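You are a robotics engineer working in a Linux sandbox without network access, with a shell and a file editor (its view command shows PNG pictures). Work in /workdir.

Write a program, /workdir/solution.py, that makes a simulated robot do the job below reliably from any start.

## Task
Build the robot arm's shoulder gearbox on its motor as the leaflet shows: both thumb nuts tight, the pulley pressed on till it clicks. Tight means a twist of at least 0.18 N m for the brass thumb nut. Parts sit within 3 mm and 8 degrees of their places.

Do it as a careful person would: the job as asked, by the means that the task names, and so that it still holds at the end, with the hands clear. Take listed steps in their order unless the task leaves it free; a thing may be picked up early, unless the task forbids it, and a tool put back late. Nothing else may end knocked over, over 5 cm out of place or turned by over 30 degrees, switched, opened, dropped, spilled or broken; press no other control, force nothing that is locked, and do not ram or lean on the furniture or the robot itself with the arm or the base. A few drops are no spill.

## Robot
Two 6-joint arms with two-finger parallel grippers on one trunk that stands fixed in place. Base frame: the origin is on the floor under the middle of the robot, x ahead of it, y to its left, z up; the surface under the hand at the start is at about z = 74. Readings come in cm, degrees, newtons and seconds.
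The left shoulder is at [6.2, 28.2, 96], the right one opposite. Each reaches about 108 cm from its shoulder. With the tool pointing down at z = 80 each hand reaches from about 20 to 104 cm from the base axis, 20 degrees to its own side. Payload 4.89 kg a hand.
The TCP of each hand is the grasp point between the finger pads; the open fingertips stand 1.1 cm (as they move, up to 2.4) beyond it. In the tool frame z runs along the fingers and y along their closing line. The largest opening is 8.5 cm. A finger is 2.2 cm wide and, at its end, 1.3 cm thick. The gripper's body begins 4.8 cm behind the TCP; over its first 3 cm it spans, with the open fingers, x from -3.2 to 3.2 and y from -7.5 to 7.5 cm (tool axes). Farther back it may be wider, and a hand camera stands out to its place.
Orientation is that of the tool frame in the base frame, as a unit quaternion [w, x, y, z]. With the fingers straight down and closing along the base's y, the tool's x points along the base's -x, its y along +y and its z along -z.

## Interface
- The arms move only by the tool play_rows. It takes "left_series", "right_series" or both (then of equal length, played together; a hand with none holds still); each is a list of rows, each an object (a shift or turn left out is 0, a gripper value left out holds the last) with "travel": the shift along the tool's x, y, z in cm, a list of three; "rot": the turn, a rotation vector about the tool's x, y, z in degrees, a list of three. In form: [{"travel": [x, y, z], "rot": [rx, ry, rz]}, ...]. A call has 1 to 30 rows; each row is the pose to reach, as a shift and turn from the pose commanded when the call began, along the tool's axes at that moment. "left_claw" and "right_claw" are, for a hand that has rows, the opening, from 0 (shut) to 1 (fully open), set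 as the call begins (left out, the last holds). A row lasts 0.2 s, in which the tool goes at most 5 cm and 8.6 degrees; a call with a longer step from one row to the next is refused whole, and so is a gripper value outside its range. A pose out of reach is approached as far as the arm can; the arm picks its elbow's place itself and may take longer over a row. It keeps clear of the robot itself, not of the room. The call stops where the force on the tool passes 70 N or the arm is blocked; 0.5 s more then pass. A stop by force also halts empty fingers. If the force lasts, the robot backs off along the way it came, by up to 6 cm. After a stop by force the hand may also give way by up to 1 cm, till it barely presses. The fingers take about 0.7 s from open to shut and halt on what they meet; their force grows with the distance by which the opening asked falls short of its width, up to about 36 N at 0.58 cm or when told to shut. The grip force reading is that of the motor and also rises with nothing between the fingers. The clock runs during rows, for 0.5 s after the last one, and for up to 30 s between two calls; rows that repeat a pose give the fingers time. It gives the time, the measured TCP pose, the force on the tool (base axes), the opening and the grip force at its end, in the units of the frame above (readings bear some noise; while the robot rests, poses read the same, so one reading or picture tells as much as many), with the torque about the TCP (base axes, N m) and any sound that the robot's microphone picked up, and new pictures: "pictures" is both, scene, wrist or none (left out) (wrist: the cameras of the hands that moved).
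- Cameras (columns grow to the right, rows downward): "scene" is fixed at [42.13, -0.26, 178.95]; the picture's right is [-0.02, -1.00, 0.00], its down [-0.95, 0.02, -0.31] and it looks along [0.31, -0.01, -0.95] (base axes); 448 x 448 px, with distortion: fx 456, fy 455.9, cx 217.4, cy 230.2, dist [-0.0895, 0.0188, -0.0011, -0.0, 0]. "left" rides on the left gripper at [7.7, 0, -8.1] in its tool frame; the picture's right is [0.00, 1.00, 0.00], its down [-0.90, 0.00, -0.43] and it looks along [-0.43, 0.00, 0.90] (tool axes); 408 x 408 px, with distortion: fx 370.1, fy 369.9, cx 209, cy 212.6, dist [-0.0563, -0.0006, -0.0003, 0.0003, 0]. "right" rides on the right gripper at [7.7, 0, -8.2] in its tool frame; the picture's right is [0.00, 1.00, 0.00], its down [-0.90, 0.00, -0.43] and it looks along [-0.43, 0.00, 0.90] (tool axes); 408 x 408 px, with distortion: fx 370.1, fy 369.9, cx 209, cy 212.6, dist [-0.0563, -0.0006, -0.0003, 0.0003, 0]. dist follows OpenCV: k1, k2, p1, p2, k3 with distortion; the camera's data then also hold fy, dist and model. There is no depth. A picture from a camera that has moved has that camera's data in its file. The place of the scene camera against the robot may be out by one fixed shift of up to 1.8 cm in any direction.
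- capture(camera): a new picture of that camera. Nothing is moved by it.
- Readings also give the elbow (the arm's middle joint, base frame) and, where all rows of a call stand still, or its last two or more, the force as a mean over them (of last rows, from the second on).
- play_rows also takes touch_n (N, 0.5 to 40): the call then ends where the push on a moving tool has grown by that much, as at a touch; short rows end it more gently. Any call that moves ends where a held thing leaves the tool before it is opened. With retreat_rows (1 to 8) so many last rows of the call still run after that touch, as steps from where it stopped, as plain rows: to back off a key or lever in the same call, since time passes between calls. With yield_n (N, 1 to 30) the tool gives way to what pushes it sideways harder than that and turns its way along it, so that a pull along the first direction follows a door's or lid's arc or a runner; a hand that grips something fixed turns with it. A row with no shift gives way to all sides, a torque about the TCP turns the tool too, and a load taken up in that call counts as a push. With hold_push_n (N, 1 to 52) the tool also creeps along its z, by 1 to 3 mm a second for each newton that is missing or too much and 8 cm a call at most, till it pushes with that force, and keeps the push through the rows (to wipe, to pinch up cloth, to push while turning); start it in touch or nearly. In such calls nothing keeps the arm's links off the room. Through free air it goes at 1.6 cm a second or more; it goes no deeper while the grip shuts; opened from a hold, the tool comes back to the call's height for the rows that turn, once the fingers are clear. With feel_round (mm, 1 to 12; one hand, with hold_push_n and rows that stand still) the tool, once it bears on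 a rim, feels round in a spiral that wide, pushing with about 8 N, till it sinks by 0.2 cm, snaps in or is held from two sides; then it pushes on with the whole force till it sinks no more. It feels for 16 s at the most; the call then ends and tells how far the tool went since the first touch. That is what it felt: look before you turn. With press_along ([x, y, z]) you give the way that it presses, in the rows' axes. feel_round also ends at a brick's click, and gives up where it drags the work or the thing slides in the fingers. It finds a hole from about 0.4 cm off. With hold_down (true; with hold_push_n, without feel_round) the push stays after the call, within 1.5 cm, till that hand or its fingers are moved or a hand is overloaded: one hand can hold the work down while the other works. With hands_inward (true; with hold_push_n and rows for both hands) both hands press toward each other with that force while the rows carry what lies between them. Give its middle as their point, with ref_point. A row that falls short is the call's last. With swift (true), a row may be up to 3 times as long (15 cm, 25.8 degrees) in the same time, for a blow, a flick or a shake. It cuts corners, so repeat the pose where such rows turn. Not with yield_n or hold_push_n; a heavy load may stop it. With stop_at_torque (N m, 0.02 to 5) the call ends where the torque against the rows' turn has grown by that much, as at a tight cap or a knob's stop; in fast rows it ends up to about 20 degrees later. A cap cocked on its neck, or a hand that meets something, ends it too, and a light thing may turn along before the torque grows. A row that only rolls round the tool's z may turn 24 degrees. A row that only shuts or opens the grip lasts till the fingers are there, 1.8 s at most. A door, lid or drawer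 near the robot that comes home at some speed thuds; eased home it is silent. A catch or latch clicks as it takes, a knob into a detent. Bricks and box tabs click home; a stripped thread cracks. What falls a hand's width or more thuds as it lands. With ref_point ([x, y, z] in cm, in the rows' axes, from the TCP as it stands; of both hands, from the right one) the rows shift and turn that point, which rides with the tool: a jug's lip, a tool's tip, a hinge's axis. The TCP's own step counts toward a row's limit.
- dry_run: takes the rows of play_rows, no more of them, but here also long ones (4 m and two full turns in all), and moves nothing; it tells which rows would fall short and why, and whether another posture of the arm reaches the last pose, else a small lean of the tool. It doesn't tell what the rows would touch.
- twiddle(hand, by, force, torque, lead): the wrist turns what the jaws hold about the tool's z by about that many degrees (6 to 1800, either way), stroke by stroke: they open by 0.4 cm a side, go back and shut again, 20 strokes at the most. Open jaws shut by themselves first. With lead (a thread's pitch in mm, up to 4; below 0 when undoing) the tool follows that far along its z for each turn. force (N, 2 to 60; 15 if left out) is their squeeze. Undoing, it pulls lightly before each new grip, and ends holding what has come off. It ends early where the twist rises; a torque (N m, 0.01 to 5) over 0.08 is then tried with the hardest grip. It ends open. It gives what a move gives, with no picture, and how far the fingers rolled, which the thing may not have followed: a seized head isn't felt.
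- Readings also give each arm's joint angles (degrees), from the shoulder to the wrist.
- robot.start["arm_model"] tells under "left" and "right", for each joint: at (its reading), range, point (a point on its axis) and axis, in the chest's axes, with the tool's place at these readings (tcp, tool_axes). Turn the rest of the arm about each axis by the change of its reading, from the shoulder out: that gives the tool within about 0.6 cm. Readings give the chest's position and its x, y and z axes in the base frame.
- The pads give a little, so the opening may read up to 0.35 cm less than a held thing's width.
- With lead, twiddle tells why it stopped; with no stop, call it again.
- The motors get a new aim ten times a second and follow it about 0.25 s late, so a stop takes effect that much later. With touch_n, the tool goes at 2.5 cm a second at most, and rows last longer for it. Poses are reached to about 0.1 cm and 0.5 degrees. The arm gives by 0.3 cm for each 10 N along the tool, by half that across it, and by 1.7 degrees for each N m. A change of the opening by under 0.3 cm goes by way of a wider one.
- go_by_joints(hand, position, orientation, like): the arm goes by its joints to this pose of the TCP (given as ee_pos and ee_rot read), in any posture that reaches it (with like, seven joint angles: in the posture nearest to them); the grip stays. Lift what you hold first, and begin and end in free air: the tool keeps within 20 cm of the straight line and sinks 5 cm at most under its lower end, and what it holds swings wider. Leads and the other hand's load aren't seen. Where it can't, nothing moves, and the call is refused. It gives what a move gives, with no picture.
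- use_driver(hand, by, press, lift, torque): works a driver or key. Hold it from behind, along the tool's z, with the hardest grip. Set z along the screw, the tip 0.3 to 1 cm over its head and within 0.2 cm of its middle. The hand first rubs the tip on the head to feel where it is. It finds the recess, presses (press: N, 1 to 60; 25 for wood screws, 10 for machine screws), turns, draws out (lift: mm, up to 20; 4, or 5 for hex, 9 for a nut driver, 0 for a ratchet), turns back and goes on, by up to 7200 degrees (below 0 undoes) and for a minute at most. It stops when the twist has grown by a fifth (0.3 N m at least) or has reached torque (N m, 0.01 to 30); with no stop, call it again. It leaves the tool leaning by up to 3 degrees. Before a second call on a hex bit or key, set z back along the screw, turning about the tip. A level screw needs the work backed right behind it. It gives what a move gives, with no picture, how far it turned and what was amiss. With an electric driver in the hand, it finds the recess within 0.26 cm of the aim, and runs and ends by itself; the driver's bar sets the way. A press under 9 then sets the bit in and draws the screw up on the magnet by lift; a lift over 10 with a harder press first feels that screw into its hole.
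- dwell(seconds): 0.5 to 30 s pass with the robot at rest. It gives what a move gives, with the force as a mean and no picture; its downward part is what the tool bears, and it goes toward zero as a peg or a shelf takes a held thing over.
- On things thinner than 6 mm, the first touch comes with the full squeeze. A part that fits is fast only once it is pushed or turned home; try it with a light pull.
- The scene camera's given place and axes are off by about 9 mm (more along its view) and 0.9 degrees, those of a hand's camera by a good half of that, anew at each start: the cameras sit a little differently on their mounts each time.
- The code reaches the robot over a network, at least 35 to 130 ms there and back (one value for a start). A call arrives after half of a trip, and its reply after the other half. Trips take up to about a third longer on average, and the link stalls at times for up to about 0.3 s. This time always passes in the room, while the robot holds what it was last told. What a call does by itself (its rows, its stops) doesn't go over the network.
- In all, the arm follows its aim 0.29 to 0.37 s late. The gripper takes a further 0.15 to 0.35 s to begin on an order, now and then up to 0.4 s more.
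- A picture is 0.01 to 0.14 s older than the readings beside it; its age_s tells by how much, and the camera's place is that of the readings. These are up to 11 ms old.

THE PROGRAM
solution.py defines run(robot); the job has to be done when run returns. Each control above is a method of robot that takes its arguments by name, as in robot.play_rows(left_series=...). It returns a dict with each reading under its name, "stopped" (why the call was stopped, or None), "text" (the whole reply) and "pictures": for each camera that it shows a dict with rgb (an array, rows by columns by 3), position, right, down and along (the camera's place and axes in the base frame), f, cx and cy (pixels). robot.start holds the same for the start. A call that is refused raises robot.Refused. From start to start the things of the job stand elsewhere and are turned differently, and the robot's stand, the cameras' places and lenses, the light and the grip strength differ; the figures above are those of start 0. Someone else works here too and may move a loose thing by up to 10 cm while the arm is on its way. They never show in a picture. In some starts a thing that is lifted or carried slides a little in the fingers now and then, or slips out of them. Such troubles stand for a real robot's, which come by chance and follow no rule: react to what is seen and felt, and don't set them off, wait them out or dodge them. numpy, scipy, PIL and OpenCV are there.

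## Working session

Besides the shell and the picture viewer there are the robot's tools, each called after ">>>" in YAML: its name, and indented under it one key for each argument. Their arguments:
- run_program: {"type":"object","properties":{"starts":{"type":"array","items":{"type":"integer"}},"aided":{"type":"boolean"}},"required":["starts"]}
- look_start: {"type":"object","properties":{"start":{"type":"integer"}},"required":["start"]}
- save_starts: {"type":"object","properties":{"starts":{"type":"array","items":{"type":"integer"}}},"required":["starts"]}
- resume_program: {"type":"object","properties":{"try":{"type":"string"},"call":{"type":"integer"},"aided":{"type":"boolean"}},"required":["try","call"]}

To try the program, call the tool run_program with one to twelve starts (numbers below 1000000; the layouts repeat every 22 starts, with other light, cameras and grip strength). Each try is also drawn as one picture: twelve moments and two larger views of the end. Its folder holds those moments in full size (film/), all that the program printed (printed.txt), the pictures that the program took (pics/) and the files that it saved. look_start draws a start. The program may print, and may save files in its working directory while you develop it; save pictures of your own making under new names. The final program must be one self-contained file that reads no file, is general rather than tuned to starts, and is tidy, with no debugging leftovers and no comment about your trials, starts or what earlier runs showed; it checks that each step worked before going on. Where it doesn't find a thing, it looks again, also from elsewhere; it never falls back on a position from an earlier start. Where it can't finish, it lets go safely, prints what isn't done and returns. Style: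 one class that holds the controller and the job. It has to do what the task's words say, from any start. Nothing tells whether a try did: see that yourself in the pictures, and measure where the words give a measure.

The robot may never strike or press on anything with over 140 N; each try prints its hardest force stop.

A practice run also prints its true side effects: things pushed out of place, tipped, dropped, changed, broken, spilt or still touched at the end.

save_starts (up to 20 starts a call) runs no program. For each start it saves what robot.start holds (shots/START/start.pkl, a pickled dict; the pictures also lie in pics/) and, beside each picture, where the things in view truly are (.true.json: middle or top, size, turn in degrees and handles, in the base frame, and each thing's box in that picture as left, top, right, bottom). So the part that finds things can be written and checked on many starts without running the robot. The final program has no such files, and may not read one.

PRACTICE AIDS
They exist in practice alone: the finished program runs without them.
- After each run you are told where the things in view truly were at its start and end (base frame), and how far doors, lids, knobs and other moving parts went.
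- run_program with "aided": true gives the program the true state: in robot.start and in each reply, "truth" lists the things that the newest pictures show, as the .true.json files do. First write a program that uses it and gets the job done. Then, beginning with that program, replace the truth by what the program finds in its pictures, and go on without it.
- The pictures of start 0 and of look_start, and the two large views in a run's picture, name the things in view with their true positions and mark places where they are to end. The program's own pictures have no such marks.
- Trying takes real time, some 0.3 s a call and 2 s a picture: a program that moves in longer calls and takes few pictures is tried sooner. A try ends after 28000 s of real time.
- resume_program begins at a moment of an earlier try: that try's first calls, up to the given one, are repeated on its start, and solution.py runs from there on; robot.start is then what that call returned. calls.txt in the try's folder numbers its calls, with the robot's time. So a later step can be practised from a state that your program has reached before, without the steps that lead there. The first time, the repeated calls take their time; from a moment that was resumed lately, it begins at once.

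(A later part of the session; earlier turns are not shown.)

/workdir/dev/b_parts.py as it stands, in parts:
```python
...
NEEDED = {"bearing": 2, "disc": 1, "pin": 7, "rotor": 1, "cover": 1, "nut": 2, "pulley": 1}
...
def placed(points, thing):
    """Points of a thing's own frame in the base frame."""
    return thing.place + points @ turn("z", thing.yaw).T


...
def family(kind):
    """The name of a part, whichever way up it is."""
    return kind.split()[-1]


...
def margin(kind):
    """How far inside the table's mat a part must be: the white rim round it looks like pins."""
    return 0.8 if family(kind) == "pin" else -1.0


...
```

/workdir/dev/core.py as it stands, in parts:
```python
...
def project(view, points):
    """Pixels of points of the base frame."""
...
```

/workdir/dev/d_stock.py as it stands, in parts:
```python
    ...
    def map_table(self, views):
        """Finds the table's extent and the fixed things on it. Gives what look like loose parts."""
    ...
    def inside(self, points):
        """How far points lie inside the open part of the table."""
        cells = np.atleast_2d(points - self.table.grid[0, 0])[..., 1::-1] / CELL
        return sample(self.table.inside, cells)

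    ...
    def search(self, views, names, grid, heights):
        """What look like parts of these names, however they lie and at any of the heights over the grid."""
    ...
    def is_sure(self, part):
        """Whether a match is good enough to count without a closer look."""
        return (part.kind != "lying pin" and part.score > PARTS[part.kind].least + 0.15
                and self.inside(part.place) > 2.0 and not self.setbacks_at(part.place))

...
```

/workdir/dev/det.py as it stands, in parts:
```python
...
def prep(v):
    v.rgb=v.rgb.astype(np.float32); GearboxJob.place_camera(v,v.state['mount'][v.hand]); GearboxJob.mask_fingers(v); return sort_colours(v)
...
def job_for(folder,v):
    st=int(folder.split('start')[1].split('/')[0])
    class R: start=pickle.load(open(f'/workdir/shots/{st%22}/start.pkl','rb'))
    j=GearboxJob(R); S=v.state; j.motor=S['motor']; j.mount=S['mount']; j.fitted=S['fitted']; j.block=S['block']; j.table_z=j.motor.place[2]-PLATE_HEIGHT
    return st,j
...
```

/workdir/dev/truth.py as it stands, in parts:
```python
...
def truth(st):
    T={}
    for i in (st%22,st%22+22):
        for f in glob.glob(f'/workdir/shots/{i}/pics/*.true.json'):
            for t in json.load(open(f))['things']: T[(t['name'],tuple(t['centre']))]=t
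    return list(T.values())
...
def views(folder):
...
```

>>> run_program:
  starts: [49,55,56,57,58,59,60,61,62,63,64,65]

```text
start 49: the program ran to its end; ended at 288 s after 149 calls; force stops 0; side effects: none; picture: runs/028_start49/film.png
truly, at the start (base frame, cm): steel bearing middle [79.0, -11.5, 74.6], turned -4.0 degrees; steel bearing middle [91.3, -11.0, 74.6], turned -155.0 degrees; orange lobed disc middle [70.7, 31.0, 74.6], turned 28.0 degrees; steel ring pin middle [87.5, -19.9, 75.7], turned 91.0 degrees; steel ring pin middle [71.9, 5.5, 75.7], turned -161.0 degrees; steel ring pin middle [65.3, -4.4, 75.7], turned -68.0 degrees; steel ring pin middle [66.8, -33.2, 75.7], turned -104.0 degrees; steel ring pin middle [68.1, 1.0, 75.7], turned 151.0 degrees; steel ring pin middle [72.8, -4.2, 75.7], turned -139.0 degrees; steel ring pin middle [95.5, -5.1, 75.7], turned 125.0 degrees; teal output rotor middle [79.7, 15.7, 76.8], turned -18.0 degrees; white gearbox cover middle [91.3, 19.2, 74.8], turned -120.0 degrees; brass thumb nut middle [89.4, -28.3, 74.7], turned -157.0 degrees; brass thumb nut middle [70.0, 13.1, 74.7], turned 102.0 degrees; white timing pulley middle [61.8, -11.2, 74.9], turned -20.0 degrees; shoulder motor middle [81.0, 0.0, 79.3], turned -90.0 degrees
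truly, at the end (base frame, cm): steel bearing middle [79.0, -11.5, 74.6], turned -4.0 degrees; steel bearing middle [91.3, -11.0, 74.6], turned -155.0 degrees; orange lobed disc middle [70.7, 31.0, 74.6], turned 28.0 degrees; steel ring pin middle [87.5, -19.9, 75.7], turned 91.0 degrees; steel ring pin middle [71.9, 5.5, 75.7], turned -161.0 degrees; steel ring pin middle [65.3, -4.4, 75.7], turned -68.0 degrees; steel ring pin middle [66.8, -33.2, 75.7], turned -104.0 degrees; steel ring pin middle [68.1, 1.0, 75.7], turned 151.0 degrees; steel ring pin middle [72.8, -4.2, 75.7], turned -139.0 degrees; steel ring pin middle [95.5, -5.1, 75.7], turned 125.0 degrees; teal output rotor middle [79.7, 15.7, 76.8], turned -18.0 degrees; white gearbox cover middle [91.3, 19.2, 74.8], turned -120.0 degrees; brass thumb nut middle [89.4, -28.3, 74.7], turned -157.0 degrees; brass thumb nut middle [70.0, 13.1, 74.7], turned 102.0 degrees; white timing pulley middle [61.8, -11.2, 74.9], turned -20.0 degrees

start 55: the program ran to its end; ended at 286 s after 145 calls; force stops 0; side effects: none; picture: runs/028_start55/film.png
truly, at the start (base frame, cm): steel bearing middle [69.1, -1.3, 74.6], turned 132.0 degrees; steel bearing middle [92.7, 35.6, 74.6], turned -33.0 degrees; orange lobed disc middle [68.0, 25.0, 74.6], turned -165.0 degrees; steel ring pin middle [99.6, -10.0, 75.7], turned 142.0 degrees; steel ring pin middle [69.7, 17.4, 75.7], turned -87.0 degrees; steel ring pin middle [69.7, 6.7, 75.7], turned 8.0 degrees; steel ring pin middle [79.6, -3.4, 75.7], turned 145.0 degrees; steel ring pin middle [95.4, 14.7, 75.7], turned -19.0 degrees; steel ring pin middle [72.0, 13.5, 75.7], turned -101.0 degrees; steel ring pin middle [80.3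, -14.1, 75.7], turned 81.0 degrees; teal output rotor middle [69.4, 38.2, 76.8], turned -39.0 degrees; white gearbox cover middle [81.5, 31.9, 74.8], turned 173.0 degrees; brass thumb nut middle [65.2, 3.2, 74.7], turned -90.0 degrees; brass thumb nut middle [88.8, -9.6, 74.7], turned 118.0 degrees; white timing pulley middle [92.3, 1.8, 74.9], turned 133.0 degrees; shoulder motor middle [81.0, 10.0, 79.3], turned -90.0 degrees
truly, at the end (base frame, cm): steel bearing middle [69.1, -1.3, 74.6], turned 132.0 degrees; steel bearing middle [92.7, 35.6, 74.6], turned -33.0 degrees; orange lobed disc middle [68.0, 25.0, 74.6], turned -165.0 degrees; steel ring pin middle [99.6, -10.0, 75.7], turned 142.0 degrees; steel ring pin middle [69.7, 17.4, 75.7], turned -87.0 degrees; steel ring pin middle [69.7, 6.7, 75.7], turned 8.0 degrees; steel ring pin middle [79.6, -3.4, 75.7], turned 145.0 degrees; steel ring pin middle [95.4, 14.7, 75.7], turned -19.0 degrees; steel ring pin middle [72.0, 13.5, 75.7], turned -101.0 degrees; steel ring pin middle [80.3, -14.1, 75.7], turned 81.0 degrees; teal output rotor middle [69.4, 38.2, 76.8], turned -39.0 degrees; white gearbox cover middle [81.5, 31.9, 74.8], turned 173.0 degrees; brass thumb nut middle [65.2, 3.2, 74.7], turned -90.0 degrees; brass thumb nut middle [88.8, -9.6, 74.7], turned 118.0 degrees; white timing pulley middle [92.3, 1.8, 74.9], turned 133.0 degrees

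start 56: the program ran to its end; ended at 284 s after 145 calls; force stops 0; side effects: none; picture: runs/028_start56/film.png
truly, at the start (base frame, cm): steel bearing middle [67.1, 19.9, 74.6], turned 163.0 degrees; steel bearing middle [71.9, 20.0, 74.6], turned -148.0 degrees; orange lobed disc middle [77.1, 47.8, 74.6], turned 39.0 degrees; steel ring pin middle [97.4, 3.6, 75.7], turned 96.0 degrees; steel ring pin middle [92.5, 5.6, 75.7], turned 17.0 degrees; steel ring pin middle [72.2, 11.5, 75.7], turned 56.0 degrees; steel ring pin middle [88.3, -3.2, 75.7], turned 167.0 degrees; steel ring pin middle [65.3, -0.3, 75.7], turned 152.0 degrees; steel ring pin middle [68.2, 24.4, 75.7], turned 123.0 degrees; steel ring pin middle [75.4, -16.5, 74.6], turned -169.0 degrees; teal output rotor middle [73.4, 33.2, 76.8], turned -8.0 degrees; white gearbox cover middle [87.8, 41.4, 74.8], turned -103.0 degrees; brass thumb nut middle [66.8, -13.6, 74.7], turned -8.0 degrees; brass thumb nut middle [82.5, -17.5, 74.7], turned 87.0 degrees; white timing pulley middle [92.4, 19.2, 74.9], turned 18.0 degrees; shoulder motor middle [81.0, 15.0, 79.3], turned -90.0 degrees
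truly, at the end (base frame, cm): steel bearing middle [67.1, 19.9, 74.6], turned 163.0 degrees; steel bearing middle [71.9, 20.0, 74.6], turned -148.0 degrees; orange lobed disc middle [77.1, 47.8, 74.6], turned 39.0 degrees; steel ring pin middle [97.4, 3.6, 75.7], turned 96.0 degrees; steel ring pin middle [92.5, 5.6, 75.7], turned 17.0 degrees; steel ring pin middle [72.2, 11.5, 75.7], turned 56.0 degrees; steel ring pin middle [88.3, -3.2, 75.7], turned 167.0 degrees; steel ring pin middle [65.3, -0.3, 75.7], turned 152.0 degrees; steel ring pin middle [68.2, 24.4, 75.7], turned 123.0 degrees; steel ring pin middle [75.4, -16.5, 74.6], turned -169.0 degrees; teal output rotor middle [73.4, 33.2, 76.8], turned -8.0 degrees; white gearbox cover middle [87.8, 41.4, 74.8], turned -103.0 degrees; brass thumb nut middle [66.8, -13.6, 74.7], turned -8.0 degrees; brass thumb nut middle [82.5, -17.5, 74.7], turned 87.0 degrees; white timing pulley middle [92.4, 19.2, 74.9], turned 18.0 degrees

start 57: the program ran to its end; ended at 299 s after 148 calls; force stops 0; side effects: none; picture: runs/028_start57/film.png
truly, at the start (base frame, cm): steel bearing middle [92.6, -10.2, 74.6], turned 105.0 degrees; steel bearing middle [66.7, 18.3, 74.6], turned -109.0 degrees; orange lobed disc middle [64.2, -9.1, 74.6], turned -86.0 degrees; steel ring pin middle [69.1, -32.9, 75.7], turned -176.0 degrees; steel ring pin middle [88.3, -31.9, 75.7], turned -89.0 degrees; steel ring pin middle [93.7, -16.5, 75.7], turned 121.0 degrees; steel ring pin middle [83.8, -16.4, 75.7], turned 97.0 degrees; steel ring pin middle [69.3, -18.2, 75.7], turned 139.0 degrees; steel ring pin middle [65.1, -3.9, 75.7], turned 63.0 degrees; steel ring pin middle [85.0, -33.4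, 75.7], turned 63.0 degrees; teal output rotor middle [66.7, 24.6, 76.8], turned -117.0 degrees; white gearbox cover middle [82.8, 15.7, 74.8], turned 166.0 degrees; brass thumb nut middle [63.7, 7.0, 74.7], turned 150.0 degrees; brass thumb nut middle [92.6, -4.3, 74.7], turned 167.0 degrees; white timing pulley middle [86.2, -22.2, 74.9], turned 81.0 degrees; shoulder motor middle [81.0, 0.0, 79.3], turned -90.0 degrees
truly, at the end (base frame, cm): steel bearing middle [92.6, -10.2, 74.6], turned 105.0 degrees; steel bearing middle [66.7, 18.3, 74.6], turned -109.0 degrees; orange lobed disc middle [64.2, -9.1, 74.6], turned -86.0 degrees; steel ring pin middle [69.1, -32.9, 75.7], turned -176.0 degrees; steel ring pin middle [88.3, -31.9, 75.7], turned -89.0 degrees; steel ring pin middle [93.7, -16.5, 75.7], turned 121.0 degrees; steel ring pin middle [83.8, -16.4, 75.7], turned 97.0 degrees; steel ring pin middle [69.3, -18.2, 75.7], turned 139.0 degrees; steel ring pin middle [65.1, -3.9, 75.7], turned 63.0 degrees; steel ring pin middle [85.0, -33.4, 75.7], turned 63.0 degrees; teal output rotor middle [66.7, 24.6, 76.8], turned -117.0 degrees; white gearbox cover middle [82.8, 15.7, 74.8], turned 166.0 degrees; brass thumb nut middle [63.7, 7.0, 74.7], turned 150.0 degrees; brass thumb nut middle [92.6, -4.3, 74.7], turned 167.0 degrees; white timing pulley middle [86.2, -22.2, 74.9], turned 81.0 degrees

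start 58: the program ran to its end; ended at 301 s after 146 calls; force stops 0; side effects: none; picture: runs/028_start58/film.png
truly, at the start (base frame, cm): steel bearing middle [92.8, 27.9, 74.6], turned -59.0 degrees; steel bearing middle [101.9, -9.7, 74.6], turned -158.0 degrees; orange lobed disc middle [72.5, -13.1, 74.6], turned 96.0 degrees; steel ring pin middle [97.6, -10.1, 75.7], turned -89.0 degrees; steel ring pin middle [86.4, -28.7, 75.7], turned -154.0 degrees; steel ring pin middle [72.5, -4.2, 75.7], turned 38.0 degrees; steel ring pin middle [77.9, -11.5, 75.7], turned -108.0 degrees; steel ring pin middle [72.8, -0.5, 75.7], turned -26.0 degrees; steel ring pin middle [89.2, -35.1, 75.7], turned -23.0 degrees; steel ring pin middle [89.8, -19.9, 75.7], turned 73.0 degrees; teal output rotor middle [72.1, 15.2, 76.8], turned 102.0 degrees; white gearbox cover middle [84.0, 13.5, 74.8], turned 60.0 degrees; brass thumb nut middle [72.6, -38.3, 74.7], turned -51.0 degrees; brass thumb nut middle [71.2, -32.8, 74.7], turned -96.0 degrees; white timing pulley middle [91.2, -27.3, 74.9], turned 78.0 degrees; shoulder motor middle [86.0, -5.0, 79.3], turned -90.0 degrees
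truly, at the end (base frame, cm): steel bearing middle [92.8, 27.9, 74.6], turned -59.0 degrees; steel bearing middle [101.9, -9.7, 74.6], turned -158.0 degrees; orange lobed disc middle [72.5, -13.1, 74.6], turned 96.0 degrees; steel ring pin middle [97.6, -10.1, 75.7], turned -89.0 degrees; steel ring pin middle [86.4, -28.7, 75.7], turned -154.0 degrees; steel ring pin middle [72.5, -4.2, 75.7], turned 38.0 degrees; steel ring pin middle [77.9, -11.5, 75.7], turned -108.0 degrees; steel ring pin middle [72.8, -0.5, 75.7], turned -26.0 degrees; steel ring pin middle [89.2, -35.1, 75.7], turned -23.0 degrees; steel ring pin middle [89.8, -19.9, 75.7], turned 73.0 degrees; teal output rotor middle [72.1, 15.2, 76.8], turned 102.0 degrees; white gearbox cover middle [84.0, 13.5, 74.8], turned 60.0 degrees; brass thumb nut middle [72.6, -38.3, 74.7], turned -51.0 degrees; brass thumb nut middle [71.2, -32.8, 74.7], turned -96.0 degrees; white timing pulley middle [91.2, -27.3, 74.9], turned 78.0 degrees

start 59: the program ran to its end; ended at 288 s after 147 calls; force stops 0; side effects: none; picture: runs/028_start59/film.png
truly, at the start (base frame, cm): steel bearing middle [72.5, -11.2, 74.6], turned 68.0 degrees; steel bearing middle [75.0, 8.2, 74.6], turned -106.0 degrees; orange lobed disc middle [79.0, 32.7, 74.6], turned -64.0 degrees; steel ring pin middle [71.8, -2.5, 75.7], turned -109.0 degrees; steel ring pin middle [70.6, -6.4, 75.7], turned 50.0 degrees; steel ring pin middle [89.5, -10.6, 75.7], turned -177.0 degrees; steel ring pin middle [68.8, -12.2, 75.7], turned -89.0 degrees; steel ring pin middle [99.1, 10.7, 75.7], turned -12.0 degrees; steel ring pin middle [95.0, -16.7, 75.7], turned -36.0 degrees; steel ring pin middle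 [83.2, -29.0, 75.7], turned 10.0 degrees; teal output rotor middle [74.6, 14.5, 76.8], turned 76.0 degrees; white gearbox cover middle [94.6, 23.3, 74.8], turned -98.0 degrees; brass thumb nut middle [91.8, -26.3, 74.7], turned -166.0 degrees; brass thumb nut middle [89.1, -16.0, 74.7], turned 1.0 degrees; white timing pulley middle [109.3, -16.8, 74.9], turned -45.0 degrees; shoulder motor middle [86.0, 5.0, 79.3], turned -90.0 degrees
truly, at the end (base frame, cm): steel bearing middle [72.5, -11.2, 74.6], turned 68.0 degrees; steel bearing middle [75.0, 8.2, 74.6], turned -106.0 degrees; orange lobed disc middle [79.0, 32.7, 74.6], turned -64.0 degrees; steel ring pin middle [71.8, -2.5, 75.7], turned -109.0 degrees; steel ring pin middle [70.6, -6.4, 75.7], turned 50.0 degrees; steel ring pin middle [89.5, -10.6, 75.7], turned -177.0 degrees; steel ring pin middle [68.8, -12.2, 75.7], turned -89.0 degrees; steel ring pin middle [99.1, 10.7, 75.7], turned -12.0 degrees; steel ring pin middle [95.0, -16.7, 75.7], turned -36.0 degrees; steel ring pin middle [83.2, -29.0, 75.7], turned 10.0 degrees; teal output rotor middle [74.6, 14.5, 76.8], turned 76.0 degrees; white gearbox cover middle [94.6, 23.3, 74.8], turned -98.0 degrees; brass thumb nut middle [91.8, -26.3, 74.7], turned -166.0 degrees; brass thumb nut middle [89.1, -16.0, 74.7], turned 1.0 degrees; white timing pulley middle [109.3, -16.8, 74.9], turned -45.0 degrees

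start 60: the program ran to its end; ended at 289 s after 145 calls; force stops 0; side effects: none; picture: runs/028_start60/film.png
truly, at the start (base frame, cm): steel bearing middle [90.3, 22.2, 74.6], turned 147.0 degrees; steel bearing middle [81.0, 25.1, 74.6], turned -88.0 degrees; orange lobed disc middle [71.8, 7.2, 74.6], turned -169.0 degrees; steel ring pin middle [86.5, -6.8, 75.7], turned -136.0 degrees; steel ring pin middle [98.0, -14.2, 75.7], turned -39.0 degrees; steel ring pin middle [78.9, 18.6, 75.7], turned -132.0 degrees; steel ring pin middle [70.8, -14.3, 75.7], turned 35.0 degrees; steel ring pin middle [93.4, -10.2, 75.7], turned 110.0 degrees; steel ring pin middle [70.6, -2.1, 75.7], turned 4.0 degrees; steel ring pin middle [90.2, -6.9, 75.7], turned -56.0 degrees; teal output rotor middle [78.7, 34.5, 76.8], turned -163.0 degrees; white gearbox cover middle [91.5, 35.7, 74.8], turned 161.0 degrees; brass thumb nut middle [77.5, -31.3, 74.7], turned -9.0 degrees; brass thumb nut middle [98.5, 5.6, 74.7], turned -172.0 degrees; white timing pulley middle [89.2, -17.5, 74.9], turned -3.0 degrees; shoulder motor middle [86.0, 5.0, 79.3], turned -90.0 degrees
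truly, at the end (base frame, cm): steel bearing middle [90.3, 22.2, 74.6], turned 147.0 degrees; steel bearing middle [81.0, 25.1, 74.6], turned -88.0 degrees; orange lobed disc middle [71.8, 7.2, 74.6], turned -169.0 degrees; steel ring pin middle [86.5, -6.8, 75.7], turned -136.0 degrees; steel ring pin middle [98.0, -14.2, 75.7], turned -39.0 degrees; steel ring pin middle [78.9, 18.6, 75.7], turned -132.0 degrees; steel ring pin middle [70.8, -14.3, 75.7], turned 35.0 degrees; steel ring pin middle [93.4, -10.2, 75.7], turned 110.0 degrees; steel ring pin middle [70.6, -2.1, 75.7], turned 4.0 degrees; steel ring pin middle [90.2, -6.9, 75.7], turned -56.0 degrees; teal output rotor middle [78.7, 34.5, 76.8], turned -163.0 degrees; white gearbox cover middle [91.5, 35.7, 74.8], turned 161.0 degrees; brass thumb nut middle [77.5, -31.3, 74.7], turned -9.0 degrees; brass thumb nut middle [98.5, 5.6, 74.7], turned -172.0 degrees; white timing pulley middle [89.2, -17.5, 74.9], turned -3.0 degrees

start 61: the program ran to its end; ended at 286 s after 145 calls; force stops 0; side effects: none; picture: runs/028_start61/film.png
truly, at the start (base frame, cm): steel bearing middle [68.0, 26.8, 74.6], turned -106.0 degrees; steel bearing middle [72.8, 2.3, 74.6], turned 1.0 degrees; orange lobed disc middle [68.8, 38.9, 74.6], turned -159.0 degrees; steel ring pin middle [96.2, 4.9, 75.7], turned 156.0 degrees; steel ring pin middle [90.4, 9.8, 75.7], turned 161.0 degrees; steel ring pin middle [69.4, 22.5, 75.7], turned -139.0 degrees; steel ring pin middle [94.5, -9.1, 75.7], turned -83.0 degrees; steel ring pin middle [90.6, -21.5, 75.7], turned -31.0 degrees; teal output rotor middle [72.8, 47.0, 76.8], turned 123.0 degrees; white gearbox cover middle [80.8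, 30.0, 74.8], turned 97.0 degrees; brass thumb nut middle [66.2, -15.0, 74.7], turned -39.0 degrees; brass thumb nut middle [96.2, 20.2, 74.7], turned 66.0 degrees; white timing pulley middle [75.5, -26.4, 74.9], turned 166.0 degrees; shoulder motor middle [81.0, 10.0, 79.3], turned -90.0 degrees
truly, at the end (base frame, cm): steel bearing middle [68.0, 26.8, 74.6], turned -106.0 degrees; steel bearing middle [72.8, 2.3, 74.6], turned 1.0 degrees; orange lobed disc middle [68.8, 38.9, 74.6], turned -159.0 degrees; steel ring pin middle [96.2, 4.9, 75.7], turned 156.0 degrees; steel ring pin middle [90.4, 9.8, 75.7], turned 161.0 degrees; steel ring pin middle [66.7, 4.9, 75.7], turned -123.0 degrees; steel ring pin middle [69.5, 0.6, 75.7], turned -20.0 degrees; steel ring pin middle [69.4, 22.5, 75.7], turned -139.0 degrees; steel ring pin middle [94.5, -9.1, 75.7], turned -83.0 degrees; steel ring pin middle [90.6, -21.5, 75.7], turned -31.0 degrees; teal output rotor middle [72.8, 47.0, 76.8], turned 123.0 degrees; white gearbox cover middle [80.8, 30.0, 74.8], turned 97.0 degrees; brass thumb nut middle [66.2, -15.0, 74.7], turned -39.0 degrees; brass thumb nut middle [96.2, 20.2, 74.7], turned 66.0 degrees; white timing pulley middle [75.5, -26.4, 74.9], turned 166.0 degrees

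start 62: the program ran to its end; ended at 286 s after 145 calls; force stops 0; side effects: none; picture: runs/028_start62/film.png
truly, at the start (base frame, cm): steel bearing middle [82.8, -11.0, 74.6], turned 77.0 degrees; steel bearing middle [70.2, 14.5, 74.6], turned -158.0 degrees; orange lobed disc middle [78.7, 15.0, 74.6], turned 25.0 degrees; steel ring pin middle [93.5, -8.9, 75.7], turned -176.0 degrees; steel ring pin middle [68.5, 0.0, 75.7], turned -82.0 degrees; steel ring pin middle [92.6, -16.1, 75.7], turned 6.0 degrees; steel ring pin middle [84.3, -18.7, 75.7], turned 100.0 degrees; steel ring pin middle [65.9, -18.4, 75.7], turned 40.0 degrees; steel ring pin middle [64.0, -12.6, 75.7], turned 41.0 degrees; steel ring pin middle [66.2, 8.6, 75.7], turned -39.0 degrees; teal output rotor middle [64.8, 14.2, 76.8], turned -90.0 degrees; white gearbox cover middle [79.2, 29.5, 74.8], turned -19.0 degrees; brass thumb nut middle [67.1, -5.0, 74.7], turned -60.0 degrees; brass thumb nut middle [67.1, -24.0, 74.7], turned 62.0 degrees; white timing pulley middle [95.1, -25.1, 74.9], turned 158.0 degrees; shoulder motor middle [81.0, 0.0, 79.3], turned -90.0 degrees
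truly, at the end (base frame, cm): steel bearing middle [82.8, -11.0, 74.6], turned 77.0 degrees; steel bearing middle [70.2, 14.5, 74.6], turned -158.0 degrees; orange lobed disc middle [78.7, 15.0, 74.6], turned 25.0 degrees; steel ring pin middle [93.5, -8.9, 75.7], turned -176.0 degrees; steel ring pin middle [68.5, 0.0, 75.7], turned -82.0 degrees; steel ring pin middle [92.6, -16.1, 75.7], turned 6.0 degrees; steel ring pin middle [84.3, -18.7, 75.7], turned 100.0 degrees; steel ring pin middle [65.9, -18.4, 75.7], turned 40.0 degrees; steel ring pin middle [64.0, -12.6, 75.7], turned 41.0 degrees; steel ring pin middle [66.2, 8.6, 75.7], turned -39.0 degrees; teal output rotor middle [64.8, 14.2, 76.8], turned -90.0 degrees; white gearbox cover middle [79.2, 29.5, 74.8], turned -19.0 degrees; brass thumb nut middle [67.1, -5.0, 74.7], turned -60.0 degrees; brass thumb nut middle [67.1, -24.0, 74.7], turned 62.0 degrees; white timing pulley middle [95.1, -25.1, 74.9], turned 158.0 degrees

start 63: the program ran to its end; ended at 289 s after 146 calls; force stops 0; side effects: none; picture: runs/028_start63/film.png
truly, at the start (base frame, cm): steel bearing middle [81.2, 26.8, 74.6], turned 161.0 degrees; steel bearing middle [93.7, 43.8, 74.6], turned 65.0 degrees; orange lobed disc middle [84.2, 32.2, 74.6], turned -90.0 degrees; steel ring pin middle [77.4, 12.7, 75.7], turned -154.0 degrees; steel ring pin middle [95.1, 11.0, 75.7], turned 11.0 degrees; steel ring pin middle [96.2, -0.1, 75.7], turned 143.0 degrees; steel ring pin middle [75.2, 3.5, 75.7], turned -65.0 degrees; steel ring pin middle [96.1, 15.5, 75.7], turned 138.0 degrees; steel ring pin middle [71.6, 20.1, 75.7], turned 53.0 degrees; steel ring pin middle [85.7, -18.3, 75.7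], turned 11.0 degrees; teal output rotor middle [87.5, 41.7, 76.8], turned 33.0 degrees; white gearbox cover middle [95.3, 28.4, 74.8], turned -104.0 degrees; brass thumb nut middle [88.5, -10.9, 74.7], turned 46.0 degrees; brass thumb nut middle [101.0, 8.6, 74.7], turned -34.0 degrees; white timing pulley middle [93.0, -16.9, 74.9], turned 103.0 degrees; shoulder motor middle [86.0, 10.0, 79.3], turned -90.0 degrees
truly, at the end (base frame, cm): steel bearing middle [81.2, 26.8, 74.6], turned 161.0 degrees; steel bearing middle [93.7, 43.8, 74.6], turned 65.0 degrees; orange lobed disc middle [84.2, 32.2, 74.6], turned -90.0 degrees; steel ring pin middle [77.4, 12.7, 75.7], turned -154.0 degrees; steel ring pin middle [95.1, 11.0, 75.7], turned 11.0 degrees; steel ring pin middle [96.2, -0.1, 75.7], turned 143.0 degrees; steel ring pin middle [75.2, 3.5, 75.7], turned -65.0 degrees; steel ring pin middle [96.1, 15.5, 75.7], turned 138.0 degrees; steel ring pin middle [71.6, 20.1, 75.7], turned 53.0 degrees; steel ring pin middle [85.7, -18.3, 75.7], turned 11.0 degrees; teal output rotor middle [87.5, 41.7, 76.8], turned 33.0 degrees; white gearbox cover middle [95.3, 28.4, 74.8], turned -104.0 degrees; brass thumb nut middle [88.5, -10.9, 74.7], turned 46.0 degrees; brass thumb nut middle [101.0, 8.6, 74.7], turned -34.0 degrees; white timing pulley middle [93.0, -16.9, 74.9], turned 103.0 degrees

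start 64: the program ran to its end; ended at 277 s after 145 calls; force stops 0; side effects: none; picture: runs/028_start64/film.png
truly, at the start (base frame, cm): steel bearing middle [86.9, 29.7, 74.6], turned 4.0 degrees; steel bearing middle [81.0, 22.8, 74.6], turned 106.0 degrees; orange lobed disc middle [74.5, 30.5, 74.6], turned 176.0 degrees; steel ring pin middle [70.0, 4.5, 75.7], turned -93.0 degrees; steel ring pin middle [92.4, -1.3, 75.7], turned -119.0 degrees; steel ring pin middle [79.0, -25.1, 75.7], turned 101.0 degrees; steel ring pin middle [96.8, -13.4, 75.7], turned 125.0 degrees; steel ring pin middle [83.4, -12.2, 75.7], turned -108.0 degrees; steel ring pin middle [85.6, -15.4, 75.7], turned 51.0 degrees; steel ring pin middle [70.1, -4.1, 75.7], turned -9.0 degrees; teal output rotor middle [86.8, 23.7, 76.8], turned 164.0 degrees; white gearbox cover middle [88.0, 44.8, 74.8], turned -105.0 degrees; brass thumb nut middle [71.5, 17.1, 74.7], turned 100.0 degrees; brass thumb nut middle [91.7, -8.8, 74.7], turned -86.0 degrees; white timing pulley middle [94.5, -22.4, 74.9], turned 13.0 degrees
truly, at the end (base frame, cm): steel bearing middle [86.9, 29.7, 74.6], turned 4.0 degrees; steel bearing middle [81.0, 22.8, 74.6], turned 106.0 degrees; orange lobed disc middle [74.5, 30.5, 74.6], turned 176.0 degrees; steel ring pin middle [70.0, 4.5, 75.7], turned -93.0 degrees; steel ring pin middle [92.4, -1.3, 75.7], turned -119.0 degrees; steel ring pin middle [79.0, -25.1, 75.7], turned 101.0 degrees; steel ring pin middle [96.8, -13.4, 75.7], turned 125.0 degrees; steel ring pin middle [83.4, -12.2, 75.7], turned -108.0 degrees; steel ring pin middle [85.6, -15.4, 75.7], turned 51.0 degrees; steel ring pin middle [70.1, -4.1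, 75.7], turned -9.0 degrees; teal output rotor middle [86.8, 23.7, 76.8], turned 164.0 degrees; white gearbox cover middle [88.0, 44.8, 74.8], turned -105.0 degrees; brass thumb nut middle [71.5, 17.1, 74.7], turned 100.0 degrees; brass thumb nut middle [91.7, -8.8, 74.7], turned -86.0 degrees; white timing pulley middle [94.5, -22.4, 74.9], turned 13.0 degrees

start 65: the program ran to its end; ended at 286 s after 147 calls; force stops 0; side effects: none; picture: runs/028_start65/film.png
truly, at the start (base frame, cm): steel bearing middle [91.1, 29.3, 74.6], turned -11.0 degrees; steel bearing middle [66.8, 17.7, 74.6], turned 50.0 degrees; orange lobed disc middle [78.1, 15.1, 74.6], turned -142.0 degrees; steel ring pin middle [95.0, -37.2, 75.7], turned 87.0 degrees; steel ring pin middle [87.7, -27.5, 75.7], turned 92.0 degrees; steel ring pin middle [81.2, -28.5, 75.7], turned -167.0 degrees; steel ring pin middle [68.3, -33.5, 75.7], turned -27.0 degrees; steel ring pin middle [91.2, -18.1, 75.7], turned 26.0 degrees; steel ring pin middle [70.8, -8.0, 75.7], turned 85.0 degrees; steel ring pin middle [80.9, -18.3, 75.7], turned -21.0 degrees; teal output rotor middle [96.5, 2.7, 76.8], turned -119.0 degrees; white gearbox cover middle [92.9, 14.6, 74.8], turned -88.0 degrees; brass thumb nut middle [94.6, -4.8, 74.7], turned 156.0 degrees; brass thumb nut middle [86.0, -17.8, 74.7], turned 157.0 degrees; white timing pulley middle [68.0, -13.0, 74.9], turned -170.0 degrees; shoulder motor middle [81.0, -5.0, 79.3], turned -90.0 degrees
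truly, at the end (base frame, cm): steel bearing middle [91.1, 29.3, 74.6], turned -11.0 degrees; steel bearing middle [66.8, 17.7, 74.6], turned 50.0 degrees; orange lobed disc middle [78.1, 15.1, 74.6], turned -142.0 degrees; steel ring pin middle [95.0, -37.2, 75.7], turned 87.0 degrees; steel ring pin middle [87.7, -27.5, 75.7], turned 92.0 degrees; steel ring pin middle [81.2, -28.5, 75.7], turned -167.0 degrees; steel ring pin middle [68.3, -33.5, 75.7], turned -27.0 degrees; steel ring pin middle [91.2, -18.1, 75.7], turned 26.0 degrees; steel ring pin middle [70.8, -8.0, 75.7], turned 85.0 degrees; steel ring pin middle [80.9, -18.3, 75.7], turned -21.0 degrees; teal output rotor middle [96.5, 2.7, 76.8], turned -119.0 degrees; white gearbox cover middle [92.9, 14.6, 74.8], turned -88.0 degrees; brass thumb nut middle [94.6, -4.8, 74.7], turned 156.0 degrees; brass thumb nut middle [86.0, -17.8, 74.7], turned 157.0 degrees; white timing pulley middle [68.0, -13.0, 74.9], turned -170.0 degrees
```

```bash
cd /workdir/dev; cat > sv.py <<'E'
exec(open('det.py').read())
from multiprocessing import Pool; import os,copy
FOLD=[f for f in sorted(glob.glob('../runs/027_start*')+glob.glob('../runs/028_start*'),key=lambda f:int(f.split('start')[1])) if 'MARKS' in open(f+'/out.txt').read()]
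def groups(folder):
    m=eval(re.search(r'MARKS (.*)',open(folder+'/out.txt').read()).group(1)); V=views(folder)
    return [[v for v in V if a<v.n<=b] for a,b in zip(m,m[1:])]
def true_parts(st):
    out=[]
    for t in truth(st):
        k=next((k for k in NEEDED if k in t['name'].split()[-1]),None)
        if k and not any(np.linalg.norm(np.array(t['centre'])-c)<0.5 for _,c in out): out.append((k,np.array(t['centre'])))
    return out
E
cat > t26.py <<'E'
exec(open('sv.py').read())
if len(sys.argv)>1: exec(open(sys.argv[1]).read())
def one(folder):
    G=groups(folder); st,j=job_for(folder,G[0][0]); T=true_parts(st); L=[]
    for k in range(3):
        F=[p for p in j.map_table([prep(v) for v in G[k]]) if j.inside(p.place)>margin(p.kind)]
        near=lambda p,kind,c: family(p.kind)==kind and np.linalg.norm((p.place-c)[:2])<1.0
        miss=[(kind,c[:2].tolist(),round(float(j.inside(c)[0]),1)) for kind,c in T if not any(near(p,kind,c) for p in F)]
        weak=[(p.kind,round(float(p.score),2)) for p in F if any(near(p,*t) for t in T) and not j.is_sure(p)]
        false=[(p.kind,p.place[:2].round(1).tolist(),round(float(p.score),2),'SURE'*bool(j.is_sure(p))) for p in F if not any(near(p,*t) for t in T)]
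        L.append(f'{st} {k} n={len(T)} MISS {miss} weak {weak} false {len(false)} {[f for f in false if f[3]] or false[:3]}')
    return L
if __name__=='__main__':
    for L in Pool(2).imap(one,FOLD): print('\n'.join(L),flush=True)
E
time OMP_NUM_THREADS=1 python t26.py
```

```text
3 0 n=15 MISS [('pin', [62.0, 2.3], -0.3)] weak [('nut', 0.9)] false 1 [('pin', [78.0, -47.1], 0.77, '')]
3 1 n=15 MISS [('pin', [62.0, 2.3], -0.3)] weak [('nut', 0.98), ('pin', 0.86)] false 0 []
3 2 n=15 MISS [('pin', [62.0, 2.3], -0.3)] weak [('nut', 0.84)] false 4 [('pin', [109.5, -31.3], 0.78, ''), ('pin', [103.2, -47.7], 0.77, ''), ('lying pin', [111.2, -32.2], 0.7, '')]
44 0 n=15 MISS [] weak [] false 0 []
44 1 n=15 MISS [] weak [] false 0 []
44 2 n=15 MISS [] weak [] false 2 [('pin', [103.5, -47.7], 0.77, ''), ('pin', [90.0, -47.1], 0.76, '')]
45 0 n=15 MISS [] weak [('lying pin', 0.99)] false 3 [('pin', [72.1, -28.8], 0.88, ''), ('pin', [72.1, -32.8], 0.79, ''), ('pin', [72.1, -30.9], 0.75, '')]
45 1 n=15 MISS [] weak [('lying pin', 0.74)] false 5 [('pin', [72.4, -31.3], 0.78, ''), ('pin', [109.3, -40.6], 0.78, ''), ('pin', [72.4, -33.0], 0.77, '')]
45 2 n=15 MISS [] weak [('lying pin', 0.95)] false 2 [('pin', [66.1, -56.5], 0.76, ''), ('pin', [101.7, -57.3], 0.75, '')]
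46 0 n=15 MISS [] weak [('pin', 0.98)] false 2 [('pin', [104.6, -42.6], 0.77, ''), ('pin', [84.5, -42.4], 0.75, '')]
46 1 n=15 MISS [] weak [] false 0 []
46 2 n=15 MISS [] weak [] false 0 []
47 0 n=15 MISS [('pin', [62.0, 2.3], -0.3)] weak [('nut', 0.89)] false 0 []
47 1 n=15 MISS [('pin', [62.0, 2.3], -0.3)] weak [('nut', 0.99), ('pin', 0.83)] false 0 []
47 2 n=15 MISS [('pin', [62.0, 2.3], -0.3)] weak [('nut', 0.89)] false 1 [('pin', [103.7, -47.5], 0.77, '')]
48 0 n=15 MISS [] weak [] false 0 []
48 1 n=15 MISS [] weak [('rotor', 0.69)] false 0 []
48 2 n=15 MISS [] weak [] false 0 []
49 0 n=15 MISS [('pin', [72.8, -4.2], 10.7)] weak [('pulley', 0.61)] false 0 []
49 1 n=15 MISS [] weak [('pulley', 0.81), ('pin', 0.86)] false 0 []
49 2 n=15 MISS [] weak [('pulley', 0.64)] false 1 [('pin', [102.3, -57.3], 0.77, '')]
50 0 n=15 MISS [] weak [('bearing', 0.69)] false 0 []
50 1 n=15 MISS [] weak [] false 0 []
50 2 n=15 MISS [] weak [('bearing', 0.7)] false 2 [('pin', [102.3, -57.3], 0.76, ''), ('pin', [89.9, -56.7], 0.76, '')]
51 0 n=15 MISS [] weak [('pin', 0.98)] false 0 []
51 1 n=15 MISS [] weak [('pin', 0.98)] false 0 []
51 2 n=15 MISS [] weak [('pin', 0.98)] false 1 [('pin', [94.1, -47.4], 0.78, '')]
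52 0 n=15 MISS [('pin', [72.7, -11.8], 10.6)] weak [('pin', 0.92)] false 0 []
52 1 n=15 MISS [] weak [('pin', 0.99)] false 1 [('lying pin', [110.4, -49.5], 0.66, '')]
52 2 n=15 MISS [] weak [('nut', 0.67), ('pin', 0.88)] false 1 [('pin', [102.0, -62.1], 0.76, '')]
53 0 n=15 MISS [('pin', [67.0, -1.5], -0.2), ('pin', [76.6, 2.1], 9.5)] weak [('pin', 0.9)] false 3 [('pin', [107.7, -42.6], 0.77, ''), ('pin', [74.6, 1.8], 0.77, ''), ('lying pin', [75.2, 2.4], 0.59, '')]
53 1 n=15 MISS [('pin', [67.0, -1.5], -0.2), ('pin', [76.6, 2.1], 9.5)] weak [('pin', 0.89)] false 2 [('pin', [74.9, 1.7], 0.75, ''), ('lying pin', [75.2, 2.6], 0.64, '')]
53 2 n=15 MISS [('pin', [67.0, -1.5], -0.2), ('pin', [76.6, 2.1], 9.5)] weak [('pin', 0.87)] false 1 [('lying pin', [75.2, 2.3], 0.59, '')]
54 0 n=15 MISS [] weak [] false 1 [('pin', [83.8, -51.9], 0.77, '')]
54 1 n=15 MISS [] weak [('rotor', 0.69)] false 0 []
54 2 n=15 MISS [] weak [] false 0 []
55 0 n=15 MISS [] weak [] false 2 [('pin', [101.4, -47.4], 0.79, ''), ('pin', [81.6, -47.1], 0.79, '')]
55 1 n=15 MISS [] weak [('pin', 0.83)] false 0 []
55 2 n=15 MISS [] weak [] false 1 [('pin', [103.8, -47.7], 0.77, '')]
56 0 n=15 MISS [] weak [('rotor', 0.69), ('lying pin', 0.93)] false 1 [('pin', [98.1, -42.6], 0.78, '')]
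56 1 n=15 MISS [] weak [('lying pin', 0.93)] false 1 [('pin', [73.8, -18.6], 0.77, '')]
56 2 n=15 MISS [] weak [('lying pin', 0.91)] false 1 [('pin', [104.6, -42.9], 0.75, '')]
57 0 n=15 MISS [] weak [('nut', 1.0)] false 0 []
57 1 n=15 MISS [] weak [('nut', 0.97)] false 0 []
57 2 n=15 MISS [] weak [('nut', 0.99)] false 2 [('pin', [102.6, -57.3], 0.78, ''), ('pin', [67.8, -56.7], 0.75, '')]
58 0 n=15 MISS [('pin', [77.9, -11.5], 10.8)] weak [] false 0 []
58 1 n=15 MISS [] weak [('pin', 0.82)] false 1 [('pin', [101.6, 52.1], 0.75, '')]
58 2 n=15 MISS [] weak [('pin', 0.85)] false 3 [('pin', [108.3, -61.9], 0.75, ''), ('lying pin', [114.3, -53.1], 0.6, ''), ('lying pin', [116.4, -47.2], 0.56, '')]
59 0 n=15 MISS [] weak [('pulley', 0.65), ('pin', 0.99)] false 1 [('pin', [83.9, -51.9], 0.77, '')]
59 1 n=15 MISS [] weak [('pulley', 0.67), ('pin', 1.0)] false 0 []
59 2 n=15 MISS [] weak [('pin', 0.99)] false 0 []
60 0 n=15 MISS [] weak [] false 1 [('pin', [107.0, -52.0], 0.76, '')]
60 1 n=15 MISS [] weak [] false 0 []
60 2 n=15 MISS [] weak [('nut', 0.57)] false 0 []
61 0 n=15 MISS [] weak [] false 2 [('pin', [79.1, -47.1], 0.77, ''), ('pin', [99.9, -47.6], 0.76, '')]
61 1 n=15 MISS [] weak [] false 0 []
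61 2 n=15 MISS [] weak [] false 1 [('pin', [104.3, -47.7], 0.75, '')]
62 0 n=15 MISS [] weak [('pin', 0.99)] false 0 []
62 1 n=15 MISS [] weak [('pin', 0.99)] false 0 []
62 2 n=15 MISS [] weak [('pin', 0.95)] false 2 [('pin', [102.3, -57.3], 0.78, ''), ('pin', [90.6, -57.3], 0.77, '')]
63 0 n=15 MISS [] weak [] false 1 [('pin', [121.7, 33.3], 0.82, '')]
63 1 n=15 MISS [] weak [] false 0 []
63 2 n=15 MISS [] weak [] false 0 []
64 0 n=15 MISS [] weak [] false 1 [('pin', [83.3, -47.1], 0.76, '')]
64 1 n=15 MISS [('pin', [83.4, -12.2], 16.3)] weak [] false 0 []
64 2 n=15 MISS [] weak [] false 1 [('pin', [110.6, -47.7], 0.75, '')]
65 0 n=13 MISS [] weak [] false 2 [('pin', [91.2, -18.0], 0.99, 'SURE'), ('pin', [70.8, -7.9], 0.98, 'SURE')]
65 1 n=13 MISS [] weak [] false 2 [('pin', [91.2, -18.1], 0.99, 'SURE'), ('pin', [70.8, -8.1], 0.98, 'SURE')]
65 2 n=13 MISS [] weak [('bearing', 0.62)] false 4 [('pin', [91.2, -18.0], 0.98, 'SURE'), ('pin', [70.8, -7.9], 0.98, 'SURE')]
real	7m8.641s
user	12m18.702s
sys	1m17.872s
```

```bash
cd /workdir/dev; sed -n '102,105p' old3/b_parts.py; grep -h "^inspect.* pin " ../runs/025_start*/out.txt ../runs/022_start*/out.txt | awk '{print $(NF-1)}' | sort -n | awk '{a[NR]=$1} END{for(i=1;i<=30;i++) printf "%s ",a[i]; print "...",a[int(NR/2)],NR}'
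cat > t27.py <<'E'
exec(open('sv.py').read())
def one(folder):
    G=groups(folder); st,j=job_for(folder,G[4][0]); out=[]
    for v in G[4][:4:2]:
        prep(v); img=np.ascontiguousarray(cv2.resize(v.rgb.astype(np.uint8),None,fx=2,fy=2,interpolation=cv2.INTER_CUBIC))
        for piece in j.block.body:
            h=cv2.convexHull((project(v,placed(piece,j.block))*2+0.5).round().astype(np.int32)); cv2.polylines(img,[h],True,(255,0,0),1)
        x,y=(project(v,j.block.place)*2).astype(int); out.append(np.pad(img,((260,260),(260,260),(0,0)))[y+20:y+500,x+20:x+500,::-1])
    return out
I=sum([one(f) for f in FOLD if int(f.split('start')[1]) in (3,45,49,53)],[])
cv2.imwrite('/tmp/m.png',np.vstack([np.hstack(I[:4]),np.hstack(I[4:8])]))
E
python t27.py
```

```text
def margin(kind):
    """How far inside the table's mat a part must be: the white rim round it looks like lying pins."""
    return 0.8 if kind == "lying pin" else -1.0

0.0 0.0 0.0 0.0 0.0 0.0 0.0 0.0 0.0 0.0 0.0 0.0 0.0 0.0 0.0 0.0 0.0 0.0 0.0 0.0 0.0 0.0 0.0 0.0 0.0 0.0 0.0 0.0 0.0 0.0 ... 1.0 242
```

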